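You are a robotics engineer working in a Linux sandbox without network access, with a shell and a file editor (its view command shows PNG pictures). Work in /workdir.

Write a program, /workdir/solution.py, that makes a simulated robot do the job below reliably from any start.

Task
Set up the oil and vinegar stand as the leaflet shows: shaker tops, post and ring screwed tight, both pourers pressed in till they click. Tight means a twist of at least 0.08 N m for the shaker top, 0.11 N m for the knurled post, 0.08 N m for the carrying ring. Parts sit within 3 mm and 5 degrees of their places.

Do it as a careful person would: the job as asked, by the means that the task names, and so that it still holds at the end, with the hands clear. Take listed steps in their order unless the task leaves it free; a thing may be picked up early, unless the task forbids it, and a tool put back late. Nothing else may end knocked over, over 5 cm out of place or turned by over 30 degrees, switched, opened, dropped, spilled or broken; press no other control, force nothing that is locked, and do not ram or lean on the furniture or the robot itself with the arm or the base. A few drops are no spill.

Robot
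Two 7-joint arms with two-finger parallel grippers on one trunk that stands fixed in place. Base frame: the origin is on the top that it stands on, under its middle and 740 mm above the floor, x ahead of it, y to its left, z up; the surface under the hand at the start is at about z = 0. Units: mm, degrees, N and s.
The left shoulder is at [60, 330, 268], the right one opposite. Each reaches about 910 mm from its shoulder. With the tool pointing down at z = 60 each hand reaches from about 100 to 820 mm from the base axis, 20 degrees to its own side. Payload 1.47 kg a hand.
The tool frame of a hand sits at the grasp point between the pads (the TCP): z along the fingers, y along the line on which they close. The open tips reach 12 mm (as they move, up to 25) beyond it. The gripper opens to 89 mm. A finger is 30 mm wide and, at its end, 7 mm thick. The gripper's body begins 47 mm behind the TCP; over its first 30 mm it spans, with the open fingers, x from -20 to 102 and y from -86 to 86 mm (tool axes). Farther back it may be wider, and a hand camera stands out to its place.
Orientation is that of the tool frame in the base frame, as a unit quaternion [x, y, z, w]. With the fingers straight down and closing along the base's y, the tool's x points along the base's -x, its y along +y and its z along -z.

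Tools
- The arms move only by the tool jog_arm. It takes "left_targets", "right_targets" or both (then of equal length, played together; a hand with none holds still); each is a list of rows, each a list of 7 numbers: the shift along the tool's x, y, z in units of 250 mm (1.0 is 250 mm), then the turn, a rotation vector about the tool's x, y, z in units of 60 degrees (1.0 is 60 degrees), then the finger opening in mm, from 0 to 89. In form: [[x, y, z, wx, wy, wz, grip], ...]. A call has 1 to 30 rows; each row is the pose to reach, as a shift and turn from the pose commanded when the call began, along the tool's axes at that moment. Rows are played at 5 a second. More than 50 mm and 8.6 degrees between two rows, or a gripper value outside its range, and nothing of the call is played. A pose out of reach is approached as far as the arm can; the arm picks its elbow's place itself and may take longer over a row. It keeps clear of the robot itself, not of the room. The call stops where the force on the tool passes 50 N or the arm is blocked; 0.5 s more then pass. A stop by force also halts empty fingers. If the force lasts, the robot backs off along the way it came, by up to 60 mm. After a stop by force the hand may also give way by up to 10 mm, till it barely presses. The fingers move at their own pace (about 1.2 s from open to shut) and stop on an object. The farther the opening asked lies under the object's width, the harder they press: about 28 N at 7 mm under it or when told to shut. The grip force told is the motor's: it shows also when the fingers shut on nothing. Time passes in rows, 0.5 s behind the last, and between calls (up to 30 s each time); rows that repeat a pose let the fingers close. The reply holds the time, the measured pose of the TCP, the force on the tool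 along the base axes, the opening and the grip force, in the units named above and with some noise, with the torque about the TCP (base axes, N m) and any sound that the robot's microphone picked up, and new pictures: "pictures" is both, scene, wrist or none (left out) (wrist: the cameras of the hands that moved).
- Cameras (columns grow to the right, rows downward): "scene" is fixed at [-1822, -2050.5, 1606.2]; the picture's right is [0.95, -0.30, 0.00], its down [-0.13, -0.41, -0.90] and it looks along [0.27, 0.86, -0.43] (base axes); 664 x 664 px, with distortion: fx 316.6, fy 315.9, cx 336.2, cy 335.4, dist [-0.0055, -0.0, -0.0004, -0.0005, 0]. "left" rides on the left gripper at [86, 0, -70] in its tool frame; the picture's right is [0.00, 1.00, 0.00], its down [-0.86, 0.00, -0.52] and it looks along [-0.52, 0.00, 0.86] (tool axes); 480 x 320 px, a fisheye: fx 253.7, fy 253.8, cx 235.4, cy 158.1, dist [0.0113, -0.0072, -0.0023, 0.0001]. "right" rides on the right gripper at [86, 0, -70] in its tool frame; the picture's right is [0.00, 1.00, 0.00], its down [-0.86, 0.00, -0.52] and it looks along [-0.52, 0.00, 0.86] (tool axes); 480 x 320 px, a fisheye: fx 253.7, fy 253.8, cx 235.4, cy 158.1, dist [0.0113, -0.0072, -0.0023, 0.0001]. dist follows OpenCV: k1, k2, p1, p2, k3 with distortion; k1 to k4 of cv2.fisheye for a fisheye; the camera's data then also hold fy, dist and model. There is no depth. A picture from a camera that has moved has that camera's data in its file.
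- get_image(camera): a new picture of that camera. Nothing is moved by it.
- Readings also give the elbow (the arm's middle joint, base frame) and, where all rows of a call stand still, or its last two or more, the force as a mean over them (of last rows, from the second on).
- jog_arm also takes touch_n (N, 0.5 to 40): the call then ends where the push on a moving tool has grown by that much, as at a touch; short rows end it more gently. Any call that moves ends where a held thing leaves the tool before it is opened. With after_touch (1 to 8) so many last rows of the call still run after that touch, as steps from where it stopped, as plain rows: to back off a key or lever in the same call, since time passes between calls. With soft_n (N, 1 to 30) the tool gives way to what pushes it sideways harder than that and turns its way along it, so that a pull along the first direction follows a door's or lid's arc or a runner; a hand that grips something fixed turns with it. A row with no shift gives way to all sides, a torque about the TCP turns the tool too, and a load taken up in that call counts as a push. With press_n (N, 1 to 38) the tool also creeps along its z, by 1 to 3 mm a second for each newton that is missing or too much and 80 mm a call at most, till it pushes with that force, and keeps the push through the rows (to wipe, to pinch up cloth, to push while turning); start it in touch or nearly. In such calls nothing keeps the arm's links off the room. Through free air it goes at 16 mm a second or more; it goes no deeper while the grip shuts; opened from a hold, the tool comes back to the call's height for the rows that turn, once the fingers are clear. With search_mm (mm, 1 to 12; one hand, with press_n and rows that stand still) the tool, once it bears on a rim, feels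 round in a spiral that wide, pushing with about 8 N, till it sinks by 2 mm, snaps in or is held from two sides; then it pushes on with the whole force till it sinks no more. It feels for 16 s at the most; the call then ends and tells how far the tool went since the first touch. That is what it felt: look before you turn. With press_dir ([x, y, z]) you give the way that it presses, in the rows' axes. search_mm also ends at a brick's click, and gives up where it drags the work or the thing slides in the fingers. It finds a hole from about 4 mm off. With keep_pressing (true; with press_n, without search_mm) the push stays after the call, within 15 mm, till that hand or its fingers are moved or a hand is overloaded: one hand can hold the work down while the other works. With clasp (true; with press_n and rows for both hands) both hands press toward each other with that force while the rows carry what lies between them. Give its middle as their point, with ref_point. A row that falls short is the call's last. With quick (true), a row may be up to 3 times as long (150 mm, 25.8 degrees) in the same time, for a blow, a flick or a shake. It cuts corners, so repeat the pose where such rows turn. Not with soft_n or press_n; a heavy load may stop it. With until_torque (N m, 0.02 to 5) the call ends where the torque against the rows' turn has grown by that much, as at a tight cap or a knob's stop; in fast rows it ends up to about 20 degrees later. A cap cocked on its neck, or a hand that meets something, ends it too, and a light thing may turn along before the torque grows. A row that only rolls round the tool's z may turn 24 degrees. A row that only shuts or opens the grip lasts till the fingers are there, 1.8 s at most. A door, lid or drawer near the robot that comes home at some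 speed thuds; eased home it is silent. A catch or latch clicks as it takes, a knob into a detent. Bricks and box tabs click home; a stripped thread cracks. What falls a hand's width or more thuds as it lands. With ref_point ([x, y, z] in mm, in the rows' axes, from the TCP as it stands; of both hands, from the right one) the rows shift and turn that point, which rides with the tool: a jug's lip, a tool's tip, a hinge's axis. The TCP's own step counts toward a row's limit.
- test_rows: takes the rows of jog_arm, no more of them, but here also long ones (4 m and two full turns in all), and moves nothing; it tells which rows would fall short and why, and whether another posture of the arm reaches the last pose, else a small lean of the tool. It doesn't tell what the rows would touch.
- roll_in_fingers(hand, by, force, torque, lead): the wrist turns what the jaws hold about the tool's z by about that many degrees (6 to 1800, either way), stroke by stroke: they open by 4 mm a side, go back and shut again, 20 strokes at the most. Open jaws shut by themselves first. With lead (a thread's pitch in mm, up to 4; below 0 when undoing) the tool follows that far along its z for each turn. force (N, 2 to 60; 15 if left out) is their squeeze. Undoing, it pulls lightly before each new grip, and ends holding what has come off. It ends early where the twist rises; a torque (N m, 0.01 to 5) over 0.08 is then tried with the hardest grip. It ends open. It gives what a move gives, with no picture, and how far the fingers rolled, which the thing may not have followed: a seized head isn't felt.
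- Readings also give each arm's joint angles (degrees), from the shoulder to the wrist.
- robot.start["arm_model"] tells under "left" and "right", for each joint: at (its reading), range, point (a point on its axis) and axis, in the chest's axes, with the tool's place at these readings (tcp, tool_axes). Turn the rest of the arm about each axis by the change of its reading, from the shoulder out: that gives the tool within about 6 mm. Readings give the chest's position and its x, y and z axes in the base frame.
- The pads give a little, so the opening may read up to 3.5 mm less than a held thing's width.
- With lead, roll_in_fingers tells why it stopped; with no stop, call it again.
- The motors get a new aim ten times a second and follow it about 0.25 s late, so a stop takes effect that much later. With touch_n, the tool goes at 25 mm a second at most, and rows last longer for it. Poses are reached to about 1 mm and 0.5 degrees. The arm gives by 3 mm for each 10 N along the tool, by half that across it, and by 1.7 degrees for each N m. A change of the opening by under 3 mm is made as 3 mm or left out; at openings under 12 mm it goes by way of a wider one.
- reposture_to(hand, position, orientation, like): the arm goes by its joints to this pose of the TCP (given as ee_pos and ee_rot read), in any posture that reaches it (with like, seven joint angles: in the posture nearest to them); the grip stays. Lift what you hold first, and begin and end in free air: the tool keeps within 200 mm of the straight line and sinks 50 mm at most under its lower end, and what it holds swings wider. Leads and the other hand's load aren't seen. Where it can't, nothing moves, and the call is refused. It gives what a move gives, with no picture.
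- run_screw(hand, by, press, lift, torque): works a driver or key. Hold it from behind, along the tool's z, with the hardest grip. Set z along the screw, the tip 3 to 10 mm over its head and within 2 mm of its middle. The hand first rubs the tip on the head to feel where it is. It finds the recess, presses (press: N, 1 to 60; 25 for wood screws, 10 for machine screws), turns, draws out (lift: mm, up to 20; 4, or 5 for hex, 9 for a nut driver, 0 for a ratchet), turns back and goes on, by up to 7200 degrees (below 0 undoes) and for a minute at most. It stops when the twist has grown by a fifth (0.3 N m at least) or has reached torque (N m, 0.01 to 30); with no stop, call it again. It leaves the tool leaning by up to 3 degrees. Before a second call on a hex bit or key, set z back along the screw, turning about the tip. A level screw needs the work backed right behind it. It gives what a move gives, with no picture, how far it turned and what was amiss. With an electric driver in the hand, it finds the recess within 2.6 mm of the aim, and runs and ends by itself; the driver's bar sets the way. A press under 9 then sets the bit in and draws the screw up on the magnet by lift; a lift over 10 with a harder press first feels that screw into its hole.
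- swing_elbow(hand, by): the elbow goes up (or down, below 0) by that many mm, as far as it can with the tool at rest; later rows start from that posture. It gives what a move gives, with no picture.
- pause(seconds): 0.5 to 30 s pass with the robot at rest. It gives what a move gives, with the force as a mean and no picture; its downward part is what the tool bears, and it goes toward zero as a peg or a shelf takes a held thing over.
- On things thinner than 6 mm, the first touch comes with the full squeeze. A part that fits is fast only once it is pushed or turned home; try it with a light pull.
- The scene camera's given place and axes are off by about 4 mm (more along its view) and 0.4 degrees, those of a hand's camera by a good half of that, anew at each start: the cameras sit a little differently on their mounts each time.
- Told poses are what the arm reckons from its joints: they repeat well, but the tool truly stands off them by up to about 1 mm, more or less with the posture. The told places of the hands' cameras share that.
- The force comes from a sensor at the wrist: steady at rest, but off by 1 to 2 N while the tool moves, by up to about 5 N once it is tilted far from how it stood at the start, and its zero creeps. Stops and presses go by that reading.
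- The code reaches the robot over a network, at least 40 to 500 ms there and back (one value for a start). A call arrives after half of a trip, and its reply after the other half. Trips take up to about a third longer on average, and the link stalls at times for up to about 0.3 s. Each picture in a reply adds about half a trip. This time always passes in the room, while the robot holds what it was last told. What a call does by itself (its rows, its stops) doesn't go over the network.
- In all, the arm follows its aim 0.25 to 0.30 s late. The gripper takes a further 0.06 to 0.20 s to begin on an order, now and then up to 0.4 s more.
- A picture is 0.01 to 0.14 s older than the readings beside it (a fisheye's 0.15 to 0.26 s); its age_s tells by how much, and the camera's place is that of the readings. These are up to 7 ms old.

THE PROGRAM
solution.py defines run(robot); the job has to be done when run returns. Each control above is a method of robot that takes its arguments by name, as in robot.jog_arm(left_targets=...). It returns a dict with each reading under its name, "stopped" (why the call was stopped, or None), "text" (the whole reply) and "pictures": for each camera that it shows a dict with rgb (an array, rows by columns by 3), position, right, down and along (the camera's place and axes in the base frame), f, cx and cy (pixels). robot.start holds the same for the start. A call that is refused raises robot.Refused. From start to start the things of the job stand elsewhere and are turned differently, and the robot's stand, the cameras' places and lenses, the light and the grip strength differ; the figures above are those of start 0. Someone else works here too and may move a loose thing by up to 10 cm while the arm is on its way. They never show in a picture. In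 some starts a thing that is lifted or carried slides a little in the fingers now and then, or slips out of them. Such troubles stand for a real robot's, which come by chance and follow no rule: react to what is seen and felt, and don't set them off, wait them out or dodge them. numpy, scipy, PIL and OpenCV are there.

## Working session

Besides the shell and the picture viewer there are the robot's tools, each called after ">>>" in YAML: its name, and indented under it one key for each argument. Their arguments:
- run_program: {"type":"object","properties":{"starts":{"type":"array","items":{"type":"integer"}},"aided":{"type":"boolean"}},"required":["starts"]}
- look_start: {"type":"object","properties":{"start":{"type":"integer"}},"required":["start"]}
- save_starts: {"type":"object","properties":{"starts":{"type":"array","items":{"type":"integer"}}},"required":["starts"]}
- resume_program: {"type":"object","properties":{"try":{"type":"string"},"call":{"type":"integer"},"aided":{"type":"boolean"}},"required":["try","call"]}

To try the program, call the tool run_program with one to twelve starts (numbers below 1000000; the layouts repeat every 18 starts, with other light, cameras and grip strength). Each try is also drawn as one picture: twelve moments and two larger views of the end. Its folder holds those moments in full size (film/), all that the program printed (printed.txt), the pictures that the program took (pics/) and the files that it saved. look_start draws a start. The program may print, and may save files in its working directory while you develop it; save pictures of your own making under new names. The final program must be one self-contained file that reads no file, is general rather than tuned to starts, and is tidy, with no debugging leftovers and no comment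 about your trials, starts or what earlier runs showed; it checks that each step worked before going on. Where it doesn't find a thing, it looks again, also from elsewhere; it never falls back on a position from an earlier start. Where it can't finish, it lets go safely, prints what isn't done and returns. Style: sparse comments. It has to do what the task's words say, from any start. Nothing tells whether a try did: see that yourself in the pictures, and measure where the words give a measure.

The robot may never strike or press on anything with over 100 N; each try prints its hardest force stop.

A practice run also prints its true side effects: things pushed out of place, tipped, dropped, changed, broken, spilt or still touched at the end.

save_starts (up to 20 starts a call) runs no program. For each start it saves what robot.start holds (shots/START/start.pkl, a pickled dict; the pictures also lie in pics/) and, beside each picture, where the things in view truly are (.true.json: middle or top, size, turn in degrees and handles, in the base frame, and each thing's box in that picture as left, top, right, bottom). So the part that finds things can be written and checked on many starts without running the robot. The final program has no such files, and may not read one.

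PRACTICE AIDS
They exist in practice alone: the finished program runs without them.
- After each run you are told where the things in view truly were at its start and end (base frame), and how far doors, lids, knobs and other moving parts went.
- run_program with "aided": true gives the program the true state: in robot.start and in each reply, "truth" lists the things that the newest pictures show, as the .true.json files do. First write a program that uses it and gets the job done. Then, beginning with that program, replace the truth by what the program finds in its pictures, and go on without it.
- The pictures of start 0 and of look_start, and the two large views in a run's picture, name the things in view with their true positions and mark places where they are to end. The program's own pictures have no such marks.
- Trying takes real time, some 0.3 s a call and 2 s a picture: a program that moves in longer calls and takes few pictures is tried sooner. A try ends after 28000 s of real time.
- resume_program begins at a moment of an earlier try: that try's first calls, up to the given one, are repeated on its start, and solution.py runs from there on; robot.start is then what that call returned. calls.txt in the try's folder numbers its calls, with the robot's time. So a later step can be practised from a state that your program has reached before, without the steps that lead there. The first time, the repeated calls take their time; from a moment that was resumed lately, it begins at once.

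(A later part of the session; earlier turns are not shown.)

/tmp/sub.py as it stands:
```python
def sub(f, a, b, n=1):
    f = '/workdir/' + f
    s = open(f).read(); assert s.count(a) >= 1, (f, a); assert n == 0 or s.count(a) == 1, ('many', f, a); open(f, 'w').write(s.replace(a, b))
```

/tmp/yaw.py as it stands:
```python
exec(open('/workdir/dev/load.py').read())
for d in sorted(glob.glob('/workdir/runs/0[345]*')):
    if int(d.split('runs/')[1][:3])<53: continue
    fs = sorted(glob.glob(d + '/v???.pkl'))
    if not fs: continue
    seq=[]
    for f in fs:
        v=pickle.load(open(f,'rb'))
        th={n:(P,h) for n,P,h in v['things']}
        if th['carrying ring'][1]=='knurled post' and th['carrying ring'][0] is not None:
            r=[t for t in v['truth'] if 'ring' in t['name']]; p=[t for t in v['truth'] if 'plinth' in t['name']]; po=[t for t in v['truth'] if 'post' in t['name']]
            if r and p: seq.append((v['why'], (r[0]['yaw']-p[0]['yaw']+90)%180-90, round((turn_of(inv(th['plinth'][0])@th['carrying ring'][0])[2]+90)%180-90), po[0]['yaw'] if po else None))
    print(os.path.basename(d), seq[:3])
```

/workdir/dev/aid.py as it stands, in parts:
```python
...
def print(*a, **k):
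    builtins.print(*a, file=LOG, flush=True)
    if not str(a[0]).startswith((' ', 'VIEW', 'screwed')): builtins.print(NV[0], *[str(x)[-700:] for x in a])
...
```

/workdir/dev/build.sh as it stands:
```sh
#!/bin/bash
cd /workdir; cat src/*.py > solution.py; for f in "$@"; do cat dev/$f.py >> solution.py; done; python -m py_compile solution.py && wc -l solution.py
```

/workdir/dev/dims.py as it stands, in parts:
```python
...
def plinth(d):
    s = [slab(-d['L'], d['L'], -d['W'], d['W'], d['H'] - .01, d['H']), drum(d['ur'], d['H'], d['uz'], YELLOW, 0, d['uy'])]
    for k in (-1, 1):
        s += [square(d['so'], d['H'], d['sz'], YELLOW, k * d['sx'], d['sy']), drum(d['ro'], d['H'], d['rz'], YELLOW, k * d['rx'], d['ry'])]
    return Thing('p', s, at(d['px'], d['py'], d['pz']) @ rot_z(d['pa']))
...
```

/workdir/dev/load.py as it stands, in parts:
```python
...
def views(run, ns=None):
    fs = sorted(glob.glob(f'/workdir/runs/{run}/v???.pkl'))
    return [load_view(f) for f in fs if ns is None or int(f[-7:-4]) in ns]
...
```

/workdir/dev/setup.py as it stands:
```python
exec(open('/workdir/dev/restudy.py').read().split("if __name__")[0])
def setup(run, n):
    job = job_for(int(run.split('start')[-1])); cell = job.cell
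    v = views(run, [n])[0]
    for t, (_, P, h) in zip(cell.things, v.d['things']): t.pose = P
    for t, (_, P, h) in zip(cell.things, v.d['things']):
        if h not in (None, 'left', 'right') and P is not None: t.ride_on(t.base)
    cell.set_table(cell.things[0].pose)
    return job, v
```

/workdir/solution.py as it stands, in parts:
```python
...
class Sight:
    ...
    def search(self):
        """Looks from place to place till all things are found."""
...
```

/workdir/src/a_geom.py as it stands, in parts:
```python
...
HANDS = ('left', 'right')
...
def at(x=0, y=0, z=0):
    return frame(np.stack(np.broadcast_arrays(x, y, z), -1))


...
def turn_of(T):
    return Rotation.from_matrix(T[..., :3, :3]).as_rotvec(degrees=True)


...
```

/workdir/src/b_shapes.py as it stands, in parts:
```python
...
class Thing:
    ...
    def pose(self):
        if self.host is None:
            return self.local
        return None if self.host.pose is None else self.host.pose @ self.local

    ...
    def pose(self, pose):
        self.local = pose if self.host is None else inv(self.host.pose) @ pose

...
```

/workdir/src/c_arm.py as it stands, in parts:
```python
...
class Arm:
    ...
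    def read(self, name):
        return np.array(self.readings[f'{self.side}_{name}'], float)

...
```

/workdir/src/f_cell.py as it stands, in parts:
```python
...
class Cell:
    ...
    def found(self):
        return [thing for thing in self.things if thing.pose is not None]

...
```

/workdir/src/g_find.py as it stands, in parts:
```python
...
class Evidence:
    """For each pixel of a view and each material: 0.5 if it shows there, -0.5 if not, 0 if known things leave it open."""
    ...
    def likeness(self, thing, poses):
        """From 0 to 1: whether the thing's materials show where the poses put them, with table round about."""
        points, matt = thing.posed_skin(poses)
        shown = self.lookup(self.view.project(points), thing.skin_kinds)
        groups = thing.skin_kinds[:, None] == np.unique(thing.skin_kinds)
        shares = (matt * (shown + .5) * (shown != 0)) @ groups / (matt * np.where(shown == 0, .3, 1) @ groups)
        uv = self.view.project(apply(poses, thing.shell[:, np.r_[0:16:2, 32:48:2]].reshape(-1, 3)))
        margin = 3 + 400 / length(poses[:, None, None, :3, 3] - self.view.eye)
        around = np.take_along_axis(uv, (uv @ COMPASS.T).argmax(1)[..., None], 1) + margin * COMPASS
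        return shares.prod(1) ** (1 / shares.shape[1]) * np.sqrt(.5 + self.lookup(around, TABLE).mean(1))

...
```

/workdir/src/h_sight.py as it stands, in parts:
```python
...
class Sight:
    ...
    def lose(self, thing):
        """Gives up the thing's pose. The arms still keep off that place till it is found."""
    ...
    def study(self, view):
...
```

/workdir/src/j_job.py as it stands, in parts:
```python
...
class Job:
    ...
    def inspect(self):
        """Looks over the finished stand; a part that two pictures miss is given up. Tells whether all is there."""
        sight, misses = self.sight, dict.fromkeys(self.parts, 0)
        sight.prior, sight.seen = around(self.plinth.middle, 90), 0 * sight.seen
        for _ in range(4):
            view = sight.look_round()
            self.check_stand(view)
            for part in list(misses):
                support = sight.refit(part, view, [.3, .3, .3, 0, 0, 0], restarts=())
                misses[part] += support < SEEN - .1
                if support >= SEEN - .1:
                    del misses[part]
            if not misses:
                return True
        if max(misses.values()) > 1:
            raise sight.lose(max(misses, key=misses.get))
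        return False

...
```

View /tmp/m.png

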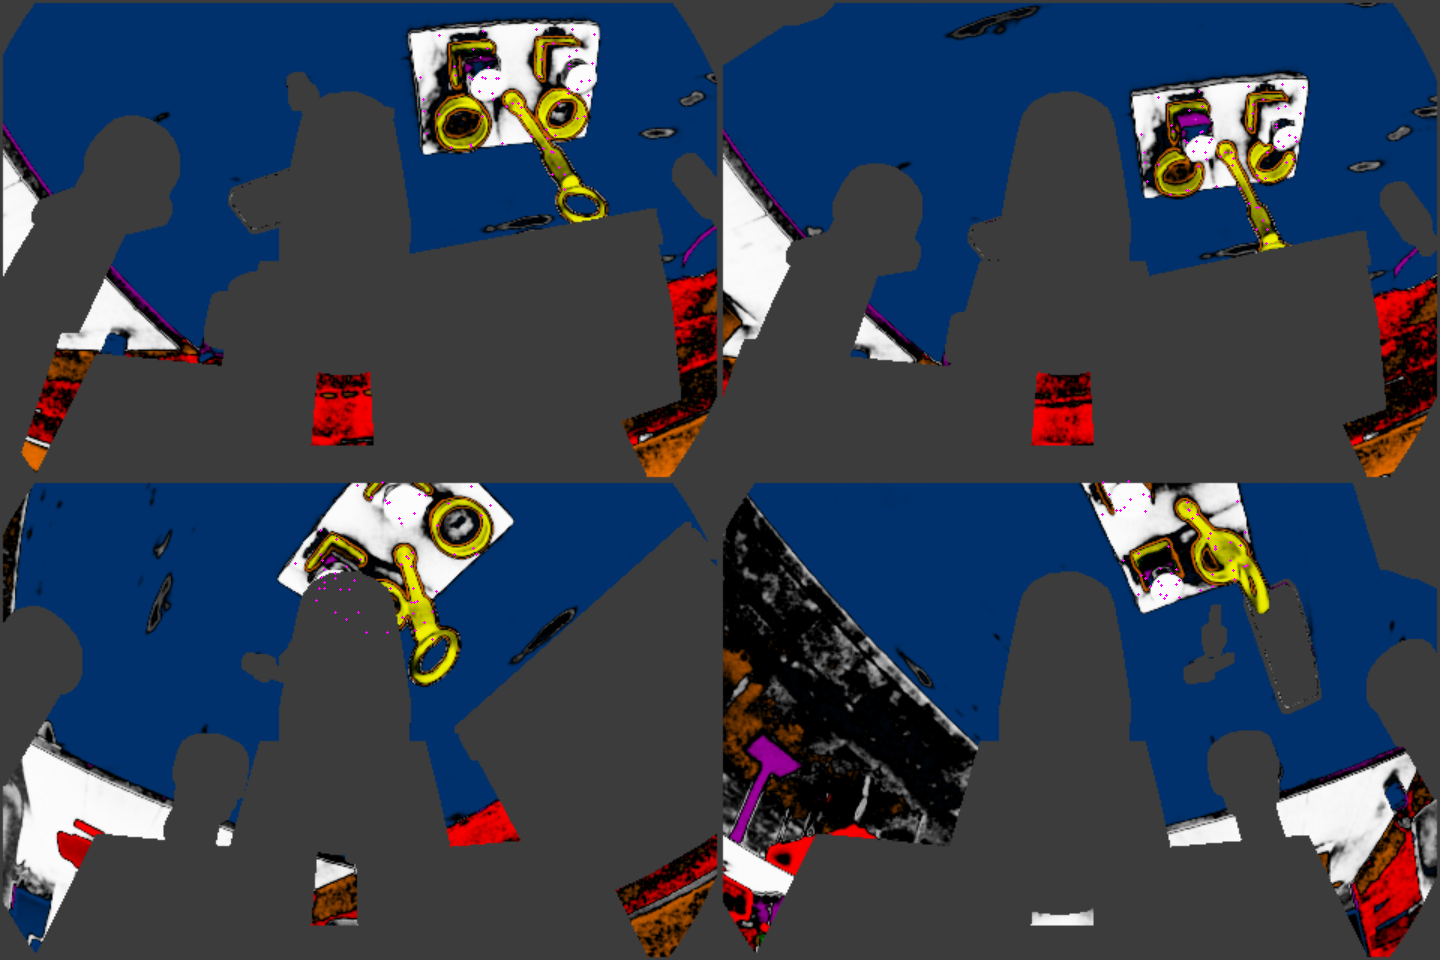

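```bash
cd /workdir && export OMP_NUM_THREADS=1 && cat > /tmp/e.py <<'EOF'
exec(open('/tmp/sub.py').read())
sub('src/g_find.py', '''        shares = (matt * (shown + .5) * (shown != 0)) @ groups / (matt * np.where(shown == 0, .3, 1) @ groups)
''', '''        shares = (matt * (shown + .5) * (shown != 0)) @ groups / (matt * np.where(shown == 0, .3, 1) @ groups)
        shares = np.sort(shares)[:, -2:]  # further materials may well be hidden
''')
EOF
python /tmp/e.py; cat > /tmp/t4.py <<'EOF'
exec(open('/workdir/dev/setup.py').read())
import re
for run in sys.argv[1:]:
    log=open(f'/workdir/runs/{run}/log.txt').read().split('\n'); n=0; ev=[]
    for l in log:
        if l.startswith('VIEW'): n=int(l.split()[1])
        if l.startswith('lose plinth'): ev.append([n,None])
        if 'found plinth' in l and ev: ev[-1][1]=n
    for a,b in ev:
        job, v = setup(run, a); cell = job.cell; sight=job.sight
        P = job.plinth.pose.copy()
        held=[i for i,t in enumerate(v.d['things']) if t[2] in HANDS]
        sight.lose(job.plinth)
        for n in range(a+1,b+1):
            v=views(run,[n])[0]
            for i in held: cell.things[i].pose=v.d['things'][i][1]
            v.evidence=Evidence(v,cell.found())
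            keep=[cell.things[i] for i in held]
            for t in keep: t.pose=at(-900,0,0)
            sight.study(v)
            if job.plinth.pose is not None: break
        tr=[t for w in views(run,range(a,n+1)) for t in w.truth if 'plinth' in t['name']][-1]
        print(run,a,'was',b-a,'now',n-a, None if job.plinth.pose is None else (job.plinth.pose[:2,3]-tr['centre'][:2], (turn_of(job.plinth.pose)[2]-tr['yaw']+180)%360-180),flush=True)
EOF
(python /tmp/t4.py 057_start74 056_start72 > /tmp/o1 2>&1 &  python /tmp/t4.py 057_start72 056_start74 > /tmp/o2 2>&1; wait); cat /tmp/o1 /tmp/o2
```

```text
057_start74 8 was 2 now 2 (array([ 1.05, -0.69]), np.float64(0.1349780745696023))
057_start74 17 was 6 now 2 (array([1.24, 0.14]), np.float64(0.04741794532733934))
057_start74 34 was 7 now 2 (array([ 0.68, -0.49]), np.float64(0.4493321407186954))
057_start74 47 was 7 now 2 (array([-0.63,  0.94]), np.float64(-0.05537107778204131))
057_start74 60 was 43 now 6 (array([0.84, 0.17]), np.float64(-0.0632649615374703))
057_start74 110 was 2 now 2 (array([0.11, 0.58]), np.float64(-0.13327913246345702))
056_start72 8 was 2 now 2 (array([ 0.29, -0.48]), np.float64(0.02799916396458002))
056_start72 17 was 2 now 2 (array([-0.88,  0.83]), np.float64(-0.21426467068675947))
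056_start72 30 was 6 now 2 (array([0.61, 0.16]), np.float64(-0.30946910682831685))
056_start72 42 was 5 now 2 (array([ 0.08, -0.23]), np.float64(0.0017395106198705435))
056_start72 53 was 27 now 3 (array([ 0.06, -0.29]), np.float64(-0.3014778590390108))
056_start72 87 was 2 now 2 (array([0.5 , 0.23]), np.float64(-0.4643041966463102))
057_start72 6 was 2 now 2 (array([-0.53,  0.03]), np.float64(-0.0747073982726647))
057_start72 16 was 2 now 2 (array([-0.3 ,  0.26]), np.float64(-0.08630685950370776))
057_start72 29 was 26 now 2 (array([-0.36,  0.02]), np.float64(-0.04934821474921591))
057_start72 61 was 4 now 2 (array([ 0.04, -0.38]), np.float64(-0.11956068309126522))
057_start72 71 was 2 now 2 (array([-0.12, -0.51]), np.float64(0.06141895052726909))
057_start72 80 was 2 now 2 (array([-0.03, -0.66]), np.float64(0.013782814877345118))
056_start74 7 was 2 now 2 (array([-2.82,  3.99]), np.float64(0.3200572928369354))
056_start74 17 was 2 now 2 (array([ 4.71, -1.22]), np.float64(0.22921466567447624))
056_start74 30 was 10 now 2 (array([1.  , 0.07]), np.float64(0.3198901822534026))
056_start74 49 was 4 now 2 (array([-1.06,  1.21]), np.float64(0.11827871093538533))
056_start74 59 was 40 now 11 (array([-2.94,  4.77]), np.float64(0.0975044156699596))
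056_start74 111 was 2 now 2 (array([-0.94,  1.44]), np.float64(0.21234218215781198))
```

```bash
cd /workdir && dev/build.sh aid
```

```text
1833 solution.py
```

>>> run_program:
  starts: [76,77,78,79,80,81]
  aided: true

```text
start 76: the program ran to its end; ended at 690 s after 394 calls; force stops 0; side effects: none; picture: runs/058_start76/film.png
truly, at the start (base frame, mm): salt shaker middle [126.0, -180.0, 29.0], turned -56.0 degrees; pepper shaker middle [248.0, 88.0, 29.0], turned 19.0 degrees; oil bottle middle [264.0, 231.0, 58.0], turned -8.0 degrees; vinegar bottle middle [118.0, 135.0, 58.0], turned -6.0 degrees; shaker top middle [123.0, 3.0, 9.0], turned 1.0 degrees; shaker top middle [512.0, -113.0, 9.0], turned 52.0 degrees; knurled post middle [403.0, -184.0, 75.0], turned -45.0 degrees; carrying ring middle [378.0, -11.0, 7.0], turned 94.0 degrees; pourer middle [368.0, -299.0, 11.0], turned -77.0 degrees; pourer middle [624.0, -311.0, 11.0], turned -46.0 degrees; leaflet middle [550.0, 81.0, 133.0], turned -50.0 degrees; fittings block middle [446.0, -226.0, 10.0], turned -45.0 degrees; marble plinth middle [251.0, -102.0, 20.0], turned -45.0 degrees
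truly, at the end (base frame, mm): salt shaker middle [194.0, -96.0, 49.0], turned -45.0 degrees; pepper shaker middle [258.0, -160.0, 49.0], turned 43.0 degrees; oil bottle middle [232.0, -40.0, 78.0], turned -171.0 degrees; vinegar bottle middle [314.0, -122.0, 78.0], turned 49.0 degrees; shaker top middle [194.0, -96.0, 77.0], turned -167.0 degrees; shaker top middle [258.0, -160.0, 77.0], turned -126.0 degrees; knurled post middle [260.0, -94.0, 90.0], turned -78.0 degrees; carrying ring middle [260.0, -94.0, 179.0], turned -46.0 degrees; pourer middle [232.0, -40.0, 151.0], turned 18.0 degrees
12 dabs pepper shaker 3
50 The stand is set up.
50 cpu 42.350311609

start 77: the program ran to its end; ended at 695 s after 412 calls; force stops 0; side effects: none; picture: runs/058_start77/film.png
truly, at the start (base frame, mm): salt shaker middle [232.0, -69.0, 29.0], turned 56.0 degrees; pepper shaker middle [184.0, 147.0, 29.0], turned -42.0 degrees; oil bottle middle [300.0, 33.0, 58.0], turned 63.0 degrees; vinegar bottle middle [164.0, -44.0, 58.0], turned 142.0 degrees; shaker top middle [504.0, -87.0, 9.0], turned 79.0 degrees; shaker top middle [315.0, -281.0, 9.0], turned -86.0 degrees; knurled post middle [546.0, -206.0, 75.0], turned -29.0 degrees; carrying ring middle [537.0, -409.0, 7.0], turned -136.0 degrees; pourer middle [449.0, -266.0, 11.0], turned -35.0 degrees; pourer middle [683.0, -408.0, 11.0], turned 81.0 degrees; leaflet middle [626.0, 13.0, 133.0], turned -44.0 degrees; marble plinth middle [357.0, -138.0, 20.0], turned -45.0 degrees; fittings block middle [599.0, -235.0, 10.0], turned -29.0 degrees
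truly, at the end (base frame, mm): salt shaker middle [300.0, -131.0, 49.0], turned 45.0 degrees; pepper shaker middle [363.0, -195.0, 49.0], turned -136.0 degrees; oil bottle middle [337.0, -76.0, 78.0], turned 22.0 degrees; vinegar bottle middle [420.0, -157.0, 78.0], turned -151.0 degrees; shaker top middle [363.0, -195.0, 77.0], turned -102.0 degrees; shaker top middle [300.0, -131.0, 77.0], turned 95.0 degrees; knurled post middle [366.0, -129.0, 90.0], turned -35.0 degrees; carrying ring middle [366.0, -129.0, 179.0], turned 138.0 degrees; pourer middle [420.0, -157.0, 151.0], turned -43.0 degrees
10 dabs pepper shaker 3
27 stopped in row 7 (right hand): the held thing left the tool; the commanded pose is now the measured one
27 lose carrying ring in back_off [ 536.5 -408.4   31.9] truth [537.0, -409.0, 7.0] -136.0 98 err [-0.5  0.6 24.9]
29 refound carrying ring 2 0.87 [ 533.3 -406.6    6.7] 98.0 truth [535.0, -408.0, 7.0] -136.0 98 err [-1.7  1.4 -0.3]
52 The stand is set up.
52 cpu 44.880264425

start 78: the program ran to its end; ended at 656 s after 376 calls; force stops 0; side effects: none; picture: runs/058_start78/film.png
truly, at the start (base frame, mm): salt shaker middle [97.0, -135.0, 29.0], turned -69.0 degrees; pepper shaker middle [227.0, 134.0, 29.0], turned 38.0 degrees; oil bottle middle [145.0, 26.0, 58.0], turned 18.0 degrees; vinegar bottle middle [372.0, 33.0, 58.0], turned -17.0 degrees; shaker top middle [200.0, -208.0, 9.0], turned -53.0 degrees; shaker top middle [525.0, -121.0, 9.0], turned -27.0 degrees; knurled post middle [427.0, -236.0, 75.0], turned -44.0 degrees; carrying ring middle [371.0, -319.0, 7.0], turned 155.0 degrees; pourer middle [605.0, -236.0, 11.0], turned 30.0 degrees; pourer middle [670.0, -324.0, 11.0], turned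 146.0 degrees; leaflet middle [497.0, 158.0, 133.0], turned -48.0 degrees; marble plinth middle [322.0, -102.0, 20.0], turned -45.0 degrees; fittings block middle [470.0, -278.0, 10.0], turned -44.0 degrees
truly, at the end (base frame, mm): salt shaker middle [265.0, -96.0, 49.0], turned -45.0 degrees; pepper shaker middle [328.0, -160.0, 49.0], turned 47.0 degrees; oil bottle middle [302.0, -40.0, 78.0], turned 68.0 degrees; vinegar bottle middle [384.0, -122.0, 78.0], turned -7.0 degrees; shaker top middle [265.0, -96.0, 77.0], turned 141.0 degrees; shaker top middle [328.0, -160.0, 77.0], turned 142.0 degrees; knurled post middle [330.0, -94.0, 90.0], turned -67.0 degrees; carrying ring middle [330.0, -94.0, 179.0], turned -43.0 degrees; pourer middle [384.0, -122.0, 151.0], turned -22.0 degrees; pourer middle [302.0, -40.0, 151.0], turned 99.0 degrees; leaflet middle [497.0, 158.0, 133.0], turned -48.0 degrees
48 The stand is set up.
48 cpu 39.923824784000004

start 79: the program ran to its end; ended at 629 s after 408 calls; force stops 0; side effects: none; picture: runs/058_start79/film.png
truly, at the start (base frame, mm): salt shaker middle [92.0, -86.0, 29.0], turned 29.0 degrees; pepper shaker middle [277.0, 121.0, 29.0], turned 132.0 degrees; oil bottle middle [386.0, 30.0, 58.0], turned -44.0 degrees; vinegar bottle middle [52.0, 106.0, 58.0], turned 43.0 degrees; shaker top middle [139.0, -131.0, 9.0], turned 121.0 degrees; shaker top middle [184.0, -194.0, 9.0], turned 24.0 degrees; knurled post middle [394.0, -156.0, 75.0], turned -54.0 degrees; carrying ring middle [527.0, -49.0, 7.0], turned -97.0 degrees; pourer middle [268.0, -263.0, 11.0], turned -170.0 degrees; pourer middle [442.0, -14.0, 11.0], turned -48.0 degrees; fittings block middle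 [430.0, -204.0, 10.0], turned -54.0 degrees; leaflet middle [383.0, 239.0, 133.0], turned -42.0 degrees; water glass middle [894.0, -124.0, 45.0], turned -20.0 degrees; marble plinth middle [251.0, -32.0, 20.0], turned -45.0 degrees
truly, at the end (base frame, mm): salt shaker middle [194.0, -25.0, 49.0], turned 44.0 degrees; pepper shaker middle [257.0, -89.0, 49.0], turned 134.0 degrees; oil bottle middle [232.0, 30.0, 78.0], turned 101.0 degrees; vinegar bottle middle [314.0, -51.0, 78.0], turned 96.0 degrees; shaker top middle [194.0, -25.0, 77.0], turned -62.0 degrees; shaker top middle [257.0, -89.0, 77.0], turned -165.0 degrees; knurled post middle [260.0, -23.0, 90.0], turned -2.0 degrees; carrying ring middle [260.0, -23.0, 179.0], turned -48.0 degrees; pourer middle [232.0, 30.0, 151.0], turned 168.0 degrees; pourer middle [314.0, -51.0, 151.0], turned -35.0 degrees; leaflet middle [383.0, 239.0, 133.0], turned -42.0 degrees
8 lose pepper shaker in look [278.6 123.1  29. ] truth [189.0, 167.0, 29.0] 128.0 0 err [ 89.6 -43.9  -0. ]
24 stopped in row 7 (left hand): the held thing left the tool; the commanded pose is now the measured one
24 lose knurled post in back_off [ 394.4 -155.6   99.5] truth [394.0, -156.0, 75.0] -54.0 0 err [ 0.4  0.4 24.5]
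26 refound knurled post 2 0.91 [ 395.2 -155.9   74.8] 0.0 truth [395.0, -156.0, 75.0] -56.0 0 err [ 0.2  0.1 -0.2]
53 The stand is set up.
53 cpu 43.98235189

start 80: the program ran to its end; ended at 750 s after 396 calls; force stops 0; side effects: none; picture: runs/058_start80/film.png
truly, at the start (base frame, mm): salt shaker middle [199.0, 226.0, 29.0], turned 98.0 degrees; pepper shaker middle [171.0, -161.0, 29.0], turned 32.0 degrees; oil bottle middle [77.0, -105.0, 58.0], turned -68.0 degrees; vinegar bottle middle [101.0, 138.0, 58.0], turned 40.0 degrees; shaker top middle [394.0, 13.0, 9.0], turned -156.0 degrees; shaker top middle [544.0, -281.0, 9.0], turned -104.0 degrees; knurled post middle [415.0, -117.0, 75.0], turned -45.0 degrees; carrying ring middle [333.0, -223.0, 7.0], turned -67.0 degrees; pourer middle [485.0, -94.0, 11.0], turned -42.0 degrees; pourer middle [416.0, -201.0, 11.0], turned -37.0 degrees; fittings block middle [457.0, -159.0, 10.0], turned -45.0 degrees; leaflet middle [545.0, 126.0, 133.0], turned -58.0 degrees; marble plinth middle [251.0, -32.0, 20.0], turned -45.0 degrees
truly, at the end (base frame, mm): salt shaker middle [194.0, -25.0, 49.0], turned 135.0 degrees; pepper shaker middle [257.0, -89.0, 49.0], turned 44.0 degrees; oil bottle middle [232.0, 31.0, 78.0], turned 39.0 degrees; vinegar bottle middle [313.0, -51.0, 78.0], turned 120.0 degrees; shaker top middle [257.0, -89.0, 77.0], turned 63.0 degrees; shaker top middle [194.0, -25.0, 77.0], turned -171.0 degrees; knurled post middle [260.0, -23.0, 90.0], turned -4.0 degrees; carrying ring middle [260.0, -23.0, 179.0], turned -45.0 degrees; pourer middle [232.0, 31.0, 151.0], turned -140.0 degrees; pourer middle [313.0, -51.0, 151.0], turned -16.0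 degrees; leaflet middle [545.0, 126.0, 133.0], turned -58.0 degrees
8 lose pepper shaker in look [ 170.4 -161.3   29. ] truth [217.0, -204.0, 29.0] 31.0 0 err [-46.6  42.7  -0. ]
50 The stand is set up.
50 cpu 45.141523193

start 81: the program ran to its end; ended at 758 s after 461 calls; force stops 0; side effects: none; picture: runs/058_start81/film.png
truly, at the start (base frame, mm): salt shaker middle [285.0, 72.0, 29.0], turned -176.0 degrees; pepper shaker middle [263.0, -248.0, 29.0], turned -161.0 degrees; oil bottle middle [78.0, 80.0, 58.0], turned -126.0 degrees; vinegar bottle middle [439.0, -7.0, 58.0], turned 26.0 degrees; shaker top middle [185.0, -172.0, 9.0], turned -144.0 degrees; shaker top middle [481.0, -475.0, 9.0], turned 1.0 degrees; knurled post middle [509.0, -219.0, 75.0], turned -45.0 degrees; carrying ring middle [413.0, -378.0, 7.0], turned -17.0 degrees; pourer middle [673.0, -133.0, 11.0], turned -68.0 degrees; pourer middle [575.0, -449.0, 11.0], turned -42.0 degrees; leaflet middle [532.0, 175.0, 133.0], turned -55.0 degrees; fittings block middle [552.0, -262.0, 10.0], turned -45.0 degrees; marble plinth middle [357.0, -138.0, 20.0], turned -45.0 degrees
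truly, at the end (base frame, mm): salt shaker middle [300.0, -131.0, 49.0], turned 133.0 degrees; pepper shaker middle [363.0, -195.0, 49.0], turned -136.0 degrees; oil bottle middle [337.0, -75.0, 78.0], turned 144.0 degrees; vinegar bottle middle [419.0, -158.0, 78.0], turned 135.0 degrees; shaker top middle [363.0, -195.0, 77.0], turned 32.0 degrees; shaker top middle [300.0, -131.0, 77.0], turned 179.0 degrees; knurled post middle [366.0, -129.0, 90.0], turned -54.0 degrees; carrying ring middle [366.0, -129.0, 179.0], turned -43.0 degrees; pourer middle [337.0, -75.0, 151.0], turned 91.0 degrees; pourer middle [419.0, -158.0, 151.0], turned -64.0 degrees; leaflet middle [532.0, 175.0, 133.0], turned -55.0 degrees
36 stopped in row 7 (right hand): the held thing left the tool; the commanded pose is now the measured one
36 lose oil bottle in back_off [78.9 80.5 83.4] truth [78.0, 80.0, 58.0] -126.0 0 err [ 0.9  0.5 25.4]
38 refound oil bottle 2 0.83 [79.1 79.7 58. ] 0.0 truth [79.0, 80.0, 58.0] -124.0 0 err [ 0.1 -0.3 -0. ]
42 stopped (left hand): the held thing left the tool; the commanded pose is now the measured one
42 lose vinegar bottle in back_off [443.8 -74.3 140.4] truth [439.0, -7.0, 58.0] 26.0 0 err [  4.8 -67.3  82.4]
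44 refound vinegar bottle 2 0.7 [522.2 -60.4  19.5] 92.0 truth [521.0, -60.0, 21.0] 92.0 92 err [ 1.2 -0.4 -1.5]
61 The stand is set up.
61 cpu 54.217744854
```

```bash
cd /workdir && cat dev/final.py; for s in 76 77; do grep -E "fit pourer" runs/058_start$s/log.txt | tail -3 | cut -c1-170; done; python /tmp/yaw.py 2>&1 | tail -7; python dev/final.py 058
```

```text
# final.py RUN : true places in the last views against the seats, and a sheet of the last pictures
exec(open('/workdir/dev/load.py').read())
ims, lab = [], []
for d in sorted(glob.glob(f'/workdir/runs/{sys.argv[1]}*')):
    fs = sorted(glob.glob(d + '/v???.pkl'))
    if fs:
        v = load_view(fs[-1]); T = v.truth; pl = [t for t in T if 'plinth' in t['name']][0]
        P = inv(at(*pl['centre'][:2]) @ rot_z(pl['yaw']))
        want = [('salt', *SQUARE_SEATS[0], 49), ('pepper', *SQUARE_SEATS[1], 49), *[('top', *s, 77) for s in SQUARE_SEATS], ('post', *STUD, 90), ('ring', *STUD, 179), ('oil', *ROUND_SEATS[0], 78), ('vinegar', *ROUND_SEATS[1], 78), *[('pourer', *s, 151) for s in ROUND_SEATS]]
        print(os.path.basename(d), *('%s %.1f/%d' % (k, *min([(length(apply(P, np.array([t['centre']]))[0] - p), t['tilt']) for t in T if k in t['name']], default=(99, 99))) for k, *p in want))
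    p = sorted(f for f in glob.glob(d + '/pics/*.png') if 'scene' not in f)[-1]
    ims.append(cv2.imread(p)); lab.append(os.path.basename(d))
sheet(ims, 3, labels=lab)
    fit pourer 0.83 moved [-0.1  0.3 -0.3] [-0.4 -0.1  0. ] truth [314.0, -122.0, 151.0] -41.0 0 err [ 0.8  0.7 -0.6]
    fit pourer 0.89 moved [ 0.2 -0.3  0. ] [ 0.  0. -0.] truth [232.0, -40.0, 151.0] 18.0 0 err [-0.4  1.8 -0.1]
    fit pourer 0.85 moved [-0.1 -0.  -0.1] [0. 0. 0.] truth [314.0, -122.0, 151.0] -41.0 0 err [-0.2  2.1 -0.3]
    fit pourer nan moved [0. 0. 0.] [ 0.  0. -0.] truth [420.0, -157.0, 151.0] -43.0 0 err [-82.5  82.   -0. ]
    fit pourer 0.85 moved [ 0.1  0.  -0.1] [0. 0. 0.] truth [420.0, -157.0, 151.0] -43.0 0 err [ 0.2  0.1 -0.1]
    fit pourer 0.51 moved [-0.  -0.1 -0. ] [0. 0. 0.] truth [337.0, -76.0, 151.0] 91.0 0 err [ 0.5  0.5 -0.3]
057_start74 [('check_seated', 0.0, 0, 98.0), ('reach_down', 0.0, 0, 98.0), ('check_seated', -1.0, -1, 93.0)]
058_start76 [('check_seated', -60.0, -60, -74.0), ('reach_down', -60.0, -60, -74.0), ('check_seated', -1.0, -1, -78.0)]
058_start77 [('check_seated', -90.0, 90, -35.0), ('reach_down', -90.0, 90, -35.0), ('check_seated', 3.0, 3, -35.0)]
058_start78 [('check_seated', -75.0, -75, -66.0), ('reach_down', -75.0, -75, -66.0), ('check_seated', 2.0, 2, -67.0)]
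058_start79 [('check_seated', -60.0, -60, 3.0), ('reach_down', -60.0, -60, 3.0), ('check_seated', -3.0, -3, -2.0)]
058_start80 [('check_seated', 30.0, 30, -2.0), ('reach_down', 30.0, 30, -2.0), ('check_seated', 0.0, 0, -4.0)]
058_start81 [('check_seated', 60.0, 60, -53.0), ('reach_down', 60.0, 60, -53.0), ('check_seated', 2.0, 2, -54.0)]
058_start76 salt 1.0/0 pepper 0.5/0 top 1.0/0 top 0.5/0 post 0.7/0 ring 0.7/0 oil 1.0/0 vinegar 0.6/0 pourer 1.0/0 pourer 0.6/0
058_start77 salt 0.9/0 pepper 1.0/0 top 0.9/0 top 1.0/0 post 0.7/0 ring 0.7/0 oil 0.4/0 vinegar 1.1/0 pourer 0.4/0 pourer 1.1/0
058_start78 salt 0.9/0 pepper 1.0/0 top 0.9/0 top 1.0/0 post 0.7/0 ring 0.7/0 oil 0.6/0 vinegar 1.0/0 pourer 0.6/0 pourer 1.0/0
058_start79 salt 0.9/0 pepper 1.0/0 top 0.9/0 top 1.0/0 post 0.7/0 ring 0.7/0 oil 1.0/0 vinegar 1.1/0 pourer 1.0/0 pourer 1.1/0
058_start80 salt 0.9/0 pepper 1.0/0 top 0.9/0 top 1.0/0 post 0.7/0 ring 0.7/0 oil 1.1/0 vinegar 1.0/0 pourer 1.1/0 pourer 1.0/0
058_start81 salt 0.9/0 pepper 1.0/0 top 0.9/0 top 1.0/0 post 0.7/0 ring 0.7/0 oil 0.6/0 vinegar 0.4/0 pourer 0.6/0 pourer 0.4/0
```

View /tmp/m.png

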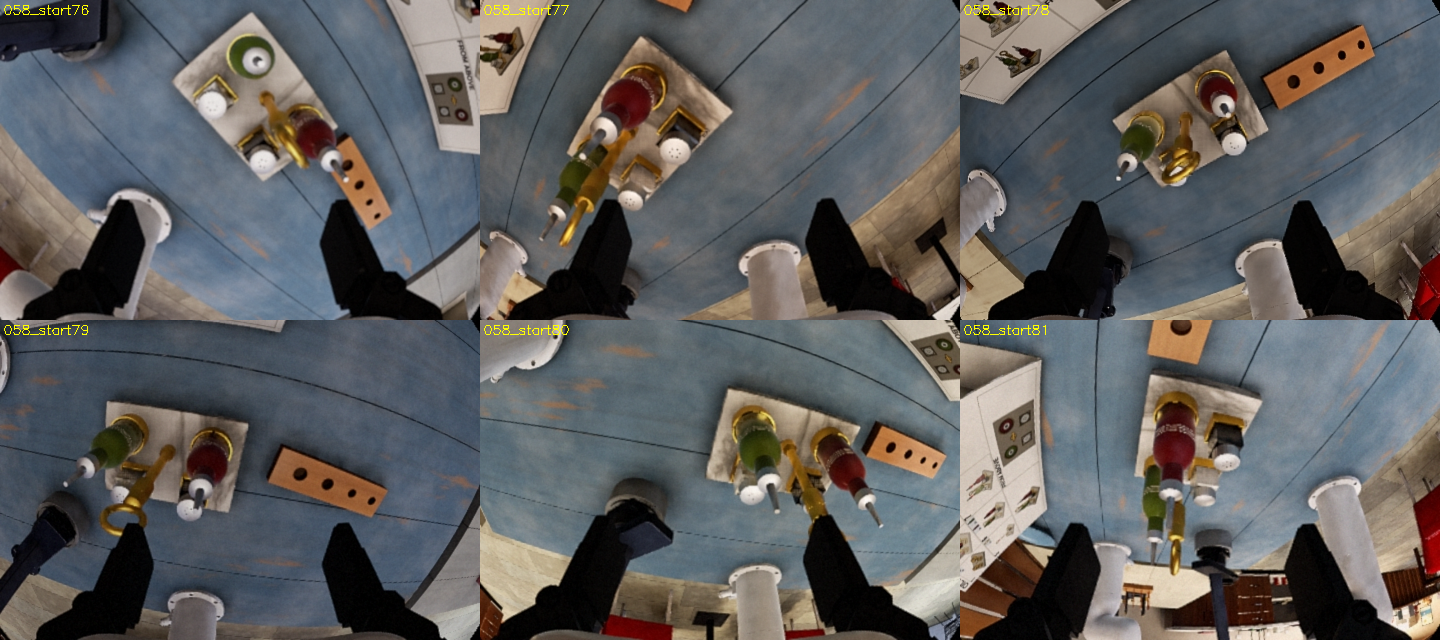

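```bash
cd /workdir && dev/build.sh && python - <<'EOF'
import ast, re, collections
s=open('solution.py').read(); t=ast.parse(s)
words=collections.Counter(re.findall(r'[A-Za-z_]\w*', s))
for n in ast.walk(t):
    if isinstance(n,(ast.FunctionDef,ast.ClassDef)) and words[n.name]<2: print('unused',n.name)
    if isinstance(n,ast.Name) and isinstance(n.ctx,ast.Store) and words[n.id]<2: print('unused',n.id)
    if isinstance(n,ast.Attribute) and isinstance(n.ctx,ast.Store) and words[n.attr]<2: print('unused',n.attr)
    if isinstance(n,ast.FunctionDef):
        st={x.id for x in ast.walk(n) if isinstance(x,ast.Name) and isinstance(x.ctx,ast.Store)}|{a.arg for a in n.args.args}
        ld={x.id for x in ast.walk(n) if isinstance(x,ast.Name) and isinstance(x.ctx,ast.Load)}
        if st-ld-{'_','self'}: print(n.name, st-ld)
    if isinstance(n,ast.While): print('while',n.lineno, s.split('\n')[n.lineno-1])
print(max(map(len,s.split('\n'))), len(s))
EOF
grep -nE "print\(|open\(|truth|pickle|#" solution.py | cut -c1-170
```

```text
1731 solution.py
spread_skin {'self', 'shares'}
while 1515         while spots:
while 1713         while cell.readings['clock'] < PATIENCE:
while 850                 while path[-1] != 1:
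130 89158
13:FRONT, WALL = -390, 490  # the table's edges, from the middle of the stand
22:# ---------------------------------------------------------------- poses (4 x 4, mm and degrees)
82:# ---------------------------------------------------------------- shapes
85:# How a material stands out at its outline: the change of red, green and blue. The first four take any contrast.
303:# ---------------------------------------------------------------- arms
488:# ---------------------------------------------------------------- pictures
579:        if reach < 5:  # on the log scale a blurred edge would shift toward its dark side
639:        # A shift of all edges outward or inward may be blur, so it tells little of the distance.
647:# ---------------------------------------------------------------- the things of the job
649:# A part is gripped at spot, where it is width wide, with the finger tips depth beyond that point.
650:# Pitch 0 is a hand that comes down the spot's z axis; one that comes from the side sits higher by shift.
752:# ---------------------------------------------------------------- getting about
1009:# ---------------------------------------------------------------- finding things
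1011:# Lightness, yellowness and redness of each material, counted from the table's, and how much they vary.
1071:        shares = np.sort(shares)[:, -2:]  # further materials may well be hidden
1131:# ---------------------------------------------------------------- looking
1347:            # A part is not looked for while a larger one of its material is missing, whose foot might pass for it.
1377:# ---------------------------------------------------------------- the job
1380:# Places to try round a seat: along the camera's line of sight, where the picture tells least, and across it.
1616:        # A stop that comes too soon counts only if a new grip meets it again.
1705:            print(trouble)
1727:        print('Not done: ' + ', '.join(undone) if undone else 'The stand is set up.')
```

```bash
cd /workdir && cat > /tmp/e.py <<'EOF'
exec(open('/tmp/sub.py').read())
sub('src/j_job.py', '''        sight, misses = self.sight, dict.fromkeys(self.parts, 0)
''', '''        sight, misses = self.sight, dict.fromkeys(self.parts, 0)
        sight.search()
''')
EOF
python /tmp/e.py && dev/build.sh && cp solution.py dev/solution_v13.py && tail -5 solution.py
```

```text
1732 solution.py
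        print('Not done: ' + ', '.join(undone) if undone else 'The stand is set up.')


def run(robot):
    Job(robot).run()
```

>>> run_program:
  starts: [82,83,84,85,86,87]

```text
start 82: the program ran to its end; ended at 772 s after 401 calls; force stops 0; side effects: none; picture: runs/059_start82/film.png
truly, at the start (base frame, mm): salt shaker middle [380.0, 238.0, 29.0], turned 57.0 degrees; pepper shaker middle [378.0, 174.0, 29.0], turned -9.0 degrees; oil bottle middle [182.0, 106.0, 58.0], turned -152.0 degrees; vinegar bottle middle [455.0, -26.0, 58.0], turned -63.0 degrees; shaker top middle [183.0, -311.0, 9.0], turned -91.0 degrees; shaker top middle [386.0, -230.0, 9.0], turned 155.0 degrees; knurled post middle [290.0, -259.0, 75.0], turned -86.0 degrees; carrying ring middle [160.0, -128.0, 7.0], turned -135.0 degrees; pourer middle [491.0, -430.0, 11.0], turned 135.0 degrees; pourer middle [438.0, -123.0, 11.0], turned -177.0 degrees; leaflet middle [620.0, -136.0, 133.0], turned -93.0 degrees; marble plinth middle [305.0, -50.0, 20.0], turned -90.0 degrees; fittings block middle [294.0, -319.0, 10.0], turned -86.0 degrees; water glass middle [695.0, -570.0, 45.0], turned -65.0 degrees
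truly, at the end (base frame, mm): salt shaker middle [269.0, -5.0, 49.0], turned 1.0 degrees; pepper shaker middle [269.0, -95.0, 49.0], turned -92.0 degrees; oil bottle middle [335.0, 8.0, 78.0], turned -128.0 degrees; vinegar bottle middle [335.0, -108.0, 78.0], turned -178.0 degrees; shaker top middle [269.0, -95.0, 77.0], turned 122.0 degrees; shaker top middle [269.0, -5.0, 77.0], turned 28.0 degrees; knurled post middle [317.0, -50.0, 90.0], turned -63.0 degrees; carrying ring middle [317.0, -50.0, 179.0], turned -92.0 degrees; pourer middle [335.0, -108.0, 151.0], turned -62.0 degrees; pourer middle [335.0, 8.0, 151.0], turned 30.0 degrees
The stand is set up.

start 83: the program ran to its end; ended at 658 s after 376 calls; force stops 0; side effects: none; picture: runs/059_start83/film.png
truly, at the start (base frame, mm): salt shaker middle [127.0, 136.0, 29.0], turned 157.0 degrees; pepper shaker middle [72.0, 63.0, 29.0], turned -20.0 degrees; oil bottle middle [79.0, -131.0, 58.0], turned 11.0 degrees; vinegar bottle middle [159.0, 243.0, 58.0], turned 97.0 degrees; shaker top middle [523.0, -286.0, 9.0], turned 39.0 degrees; shaker top middle [282.0, -245.0, 9.0], turned -124.0 degrees; knurled post middle [403.0, -113.0, 75.0], turned -45.0 degrees; carrying ring middle [182.0, -162.0, 7.0], turned 18.0 degrees; pourer middle [393.0, -319.0, 11.0], turned -139.0 degrees; pourer middle [317.0, 66.0, 11.0], turned -91.0 degrees; leaflet middle [541.0, 104.0, 133.0], turned -43.0 degrees; fittings block middle [446.0, -155.0, 10.0], turned -45.0 degrees; marble plinth middle [251.0, -32.0, 20.0], turned -45.0 degrees
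truly, at the end (base frame, mm): salt shaker middle [194.0, -25.0, 49.0], turned 134.0 degrees; pepper shaker middle [257.0, -89.0, 49.0], turned -46.0 degrees; oil bottle middle [232.0, 31.0, 78.0], turned 47.0 degrees; vinegar bottle middle [314.0, -52.0, 78.0], turned 107.0 degrees; shaker top middle [194.0, -25.0, 77.0], turned -38.0 degrees; shaker top middle [257.0, -89.0, 77.0], turned 51.0 degrees; knurled post middle [260.0, -23.0, 90.0], turned -59.0 degrees; carrying ring middle [260.0, -23.0, 179.0], turned -43.0 degrees; pourer middle [314.0, -52.0, 151.0], turned -15.0 degrees; pourer middle [232.0, 31.0, 151.0], turned -146.0 degrees
The stand is set up.

start 84: the program ran to its end; ended at 2507 s after 1150 calls; force stops 0; side effects: none; picture: runs/059_start84/film.png
truly, at the start (base frame, mm): salt shaker middle [267.0, -314.0, 29.0], turned -101.0 degrees; pepper shaker middle [196.0, 253.0, 29.0], turned 16.0 degrees; oil bottle middle [166.0, -34.0, 58.0], turned -40.0 degrees; vinegar bottle middle [207.0, 112.0, 58.0], turned -10.0 degrees; shaker top middle [696.0, -230.0, 9.0], turned -12.0 degrees; shaker top middle [348.0, -350.0, 9.0], turned -36.0 degrees; knurled post middle [478.0, -174.0, 75.0], turned -47.0 degrees; carrying ring middle [446.0, -424.0, 7.0], turned 39.0 degrees; pourer middle [428.0, -241.0, 11.0], turned -156.0 degrees; pourer middle [514.0, -83.0, 11.0], turned 105.0 degrees; leaflet middle [524.0, 125.0, 133.0], turned -47.0 degrees; marble plinth middle [322.0, -103.0, 20.0], turned -45.0 degrees; fittings block middle [519.0, -218.0, 10.0], turned -47.0 degrees
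truly, at the end (base frame, mm): salt shaker middle [151.0, -145.0, 29.0], turned -10.0 degrees; pepper shaker middle [196.0, 253.0, 29.0], turned 16.0 degrees; oil bottle middle [166.0, -34.0, 58.0], turned -40.0 degrees; vinegar bottle middle [207.0, 112.0, 58.0], turned -10.0 degrees; shaker top middle [696.0, -230.0, 9.0], turned -12.0 degrees; shaker top middle [348.0, -350.0, 9.0], turned -36.0 degrees; knurled post middle [478.0, -174.0, 75.0], turned -47.0 degrees; carrying ring middle [446.0, -424.0, 7.0], turned 39.0 degrees; pourer middle [428.0, -241.0, 11.0], turned -156.0 degrees; pourer middle [514.0, -83.0, 11.0], turned 105.0 degrees; leaflet middle [524.0, 125.0, 133.0], turned -47.0 degrees
the salt shaker slipped out
no way to take hold of the salt shaker where it lay
not found: salt shaker
no way to take hold of the salt shaker where it lay
no way to take hold of the salt shaker where it lay
not found: salt shaker
no way to take hold of the salt shaker where it lay
not found: salt shaker
no way to take hold of the salt shaker where it lay
not found: salt shaker
not found: salt shaker
no way to take hold of the salt shaker where it lay
no way to take hold of the salt shaker where it lay
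not found: salt shaker
not found: salt shaker
no way to take hold of the salt shaker where it lay
not found: salt shaker
reposture_to was refused: it found no way there; nothing moved
no way to take hold of the salt shaker where it lay
Not done: salt shaker, pepper shaker, shaker top, shaker top, knurled post, carrying ring, oil bottle, vinegar bottle, pourer, pourer

start 85: the program ran to its end; ended at 678 s after 414 calls; force stops 0; side effects: none; picture: runs/059_start85/film.png
truly, at the start (base frame, mm): salt shaker middle [71.0, -115.0, 29.0], turned -7.0 degrees; pepper shaker middle [142.0, 210.0, 29.0], turned 162.0 degrees; oil bottle middle [262.0, 123.0, 58.0], turned 99.0 degrees; vinegar bottle middle [-20.0, 135.0, 58.0], turned 20.0 degrees; shaker top middle [250.0, -260.0, 9.0], turned 142.0 degrees; shaker top middle [442.0, -91.0, 9.0], turned 167.0 degrees; knurled post middle [368.0, -148.0, 75.0], turned -45.0 degrees; carrying ring middle [305.0, 17.0, 7.0], turned -70.0 degrees; pourer middle [497.0, -317.0, 11.0], turned -149.0 degrees; pourer middle [526.0, -223.0, 11.0], turned -51.0 degrees; fittings block middle [410.0, -191.0, 10.0], turned -45.0 degrees; leaflet middle [459.0, 169.0, 133.0], turned -48.0 degrees; marble plinth middle [216.0, -67.0, 20.0], turned -45.0 degrees
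truly, at the end (base frame, mm): salt shaker middle [159.0, -61.0, 49.0], turned 45.0 degrees; pepper shaker middle [222.0, -124.0, 49.0], turned -136.0 degrees; oil bottle middle [196.0, -5.0, 78.0], turned -81.0 degrees; vinegar bottle middle [278.0, -86.0, 78.0], turned 176.0 degrees; shaker top middle [159.0, -61.0, 77.0], turned -76.0 degrees; shaker top middle [222.0, -124.0, 77.0], turned -24.0 degrees; knurled post middle [224.0, -59.0, 90.0], turned -58.0 degrees; carrying ring middle [224.0, -59.0, 179.0], turned -43.0 degrees; pourer middle [196.0, -5.0, 151.0], turned -145.0 degrees; pourer middle [278.0, -86.0, 151.0], turned -43.0 degrees; leaflet middle [459.0, 169.0, 133.0], turned -48.0 degrees
reposture_to was refused: it found no way there; nothing moved
The stand is set up.

start 86: the program ran to its end; ended at 723 s after 420 calls; force stops 0; side effects: none; picture: runs/059_start86/film.png
truly, at the start (base frame, mm): salt shaker middle [107.0, 3.0, 29.0], turned -96.0 degrees; pepper shaker middle [185.0, -148.0, 29.0], turned 60.0 degrees; oil bottle middle [340.0, 135.0, 58.0], turned 91.0 degrees; vinegar bottle middle [214.0, -40.0, 58.0], turned 88.0 degrees; shaker top middle [343.0, -356.0, 9.0], turned 94.0 degrees; shaker top middle [711.0, -308.0, 9.0], turned 141.0 degrees; knurled post middle [530.0, -285.0, 75.0], turned -42.0 degrees; carrying ring middle [489.0, -313.0, 7.0], turned 35.0 degrees; pourer middle [401.0, -459.0, 11.0], turned 62.0 degrees; pourer middle [657.0, -461.0, 11.0], turned -128.0 degrees; marble plinth middle [392.0, -173.0, 20.0], turned -45.0 degrees; leaflet middle [692.0, -7.0, 133.0], turned -38.0 degrees; fittings block middle [574.0, -326.0, 10.0], turned -42.0 degrees
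truly, at the end (base frame, mm): salt shaker middle [335.0, -167.0, 49.0], turned -134.0 degrees; pepper shaker middle [399.0, -230.0, 49.0], turned 44.0 degrees; oil bottle middle [373.0, -110.0, 78.0], turned 57.0 degrees; vinegar bottle middle [455.0, -193.0, 78.0], turned 171.0 degrees; shaker top middle [335.0, -167.0, 77.0], turned -38.0 degrees; shaker top middle [399.0, -230.0, 77.0], turned 32.0 degrees; knurled post middle [401.0, -165.0, 90.0], turned -31.0 degrees; carrying ring middle [401.0, -165.0, 179.0], turned -45.0 degrees; pourer middle [373.0, -110.0, 151.0], turned 105.0 degrees; pourer middle [455.0, -193.0, 151.0], turned -44.0 degrees
The stand is set up.

start 87: the program ran to its end; ended at 613 s after 377 calls; force stops 0; side effects: none; picture: runs/059_start87/film.png
truly, at the start (base frame, mm): salt shaker middle [278.0, 133.0, 29.0], turned -73.0 degrees; pepper shaker middle [100.0, 32.0, 29.0], turned 1.0 degrees; oil bottle middle [425.0, 17.0, 58.0], turned 117.0 degrees; vinegar bottle middle [218.0, 215.0, 58.0], turned 102.0 degrees; shaker top middle [459.0, -298.0, 9.0], turned 122.0 degrees; shaker top middle [349.0, -181.0, 9.0], turned 13.0 degrees; knurled post middle [395.0, -121.0, 75.0], turned -43.0 degrees; carrying ring middle [617.0, -215.0, 7.0], turned -145.0 degrees; pourer middle [92.0, -199.0, 11.0], turned -120.0 degrees; pourer middle [534.0, -127.0, 11.0], turned -5.0 degrees; leaflet middle [435.0, 273.0, 133.0], turned -56.0 degrees; marble plinth middle [251.0, -32.0, 20.0], turned -45.0 degrees; fittings block middle [439.0, -161.0, 10.0], turned -43.0 degrees
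truly, at the end (base frame, mm): salt shaker middle [194.0, -25.0, 49.0], turned -44.0 degrees; pepper shaker middle [258.0, -89.0, 49.0], turned 43.0 degrees; oil bottle middle [232.0, 31.0, 78.0], turned 81.0 degrees; vinegar bottle middle [314.0, -52.0, 78.0], turned 131.0 degrees; shaker top middle [258.0, -89.0, 77.0], turned -53.0 degrees; shaker top middle [194.0, -25.0, 77.0], turned -154.0 degrees; knurled post middle [260.0, -23.0, 90.0], turned -19.0 degrees; carrying ring middle [260.0, -23.0, 179.0], turned -43.0 degrees; pourer middle [314.0, -52.0, 151.0], turned 1.0 degrees; pourer middle [232.0, 31.0, 151.0], turned 0.0 degrees; leaflet middle [435.0, 273.0, 133.0], turned -56.0 degrees
The stand is set up.
```

```bash
cd /workdir && ls runs/059_start84 && ls runs/059_start84/pics | wc -l && head -60 runs/059_start84/calls.txt | cut -c1-160
```

```text
calls.txt
film
film.png
pics
printed.txt
solution.py
560
1 1.0 s jog_arm
2 2.0 s jog_arm
3 4.3 s reposture_to
4 6.5 s reposture_to
5 7.5 s pause
6 7.6 s get_image
7 10.0 s reposture_to
8 12.4 s reposture_to
9 13.5 s pause
10 13.6 s get_image
11 17.6 s jog_arm
12 20.0 s reposture_to
13 21.3 s reposture_to
14 22.6 s reposture_to
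15 23.7 s pause
16 23.8 s get_image
17 27.0 s reposture_to
18 28.1 s pause
19 28.2 s get_image
20 32.8 s reposture_to
21 35.2 s reposture_to
22 36.3 s pause
23 36.4 s get_image
24 39.8 s reposture_to
25 40.9 s pause
26 41.0 s get_image
27 43.0 s reposture_to
28 44.1 s pause
29 44.2 s get_image
30 49.6 s jog_arm
31 51.5 s reposture_to
32 54.2 s reposture_to
33 55.4 s reposture_to
34 56.7 s reposture_to
35 57.9 s reposture_to
36 59.0 s pause
37 59.1 s get_image
38 60.4 s jog_arm
39 62.9 s jog_arm
40 64.5 s jog_arm
41 66.5 s jog_arm
42 68.6 s reposture_to
43 70.2 s pause
44 71.5 s jog_arm
45 72.5 s jog_arm
46 74.1 s pause
47 76.0 s jog_arm
48 77.4 s reposture_to
49 78.5 s pause
50 78.5 s get_image
51 80.4 s reposture_to
52 81.5 s pause
53 81.6 s get_image
54 85.8 s reposture_to
55 86.9 s pause
56 87.0 s get_image
57 89.5 s reposture_to
58 90.6 s pause
59 90.7 s get_image
60 97.6 s reposture_to
```

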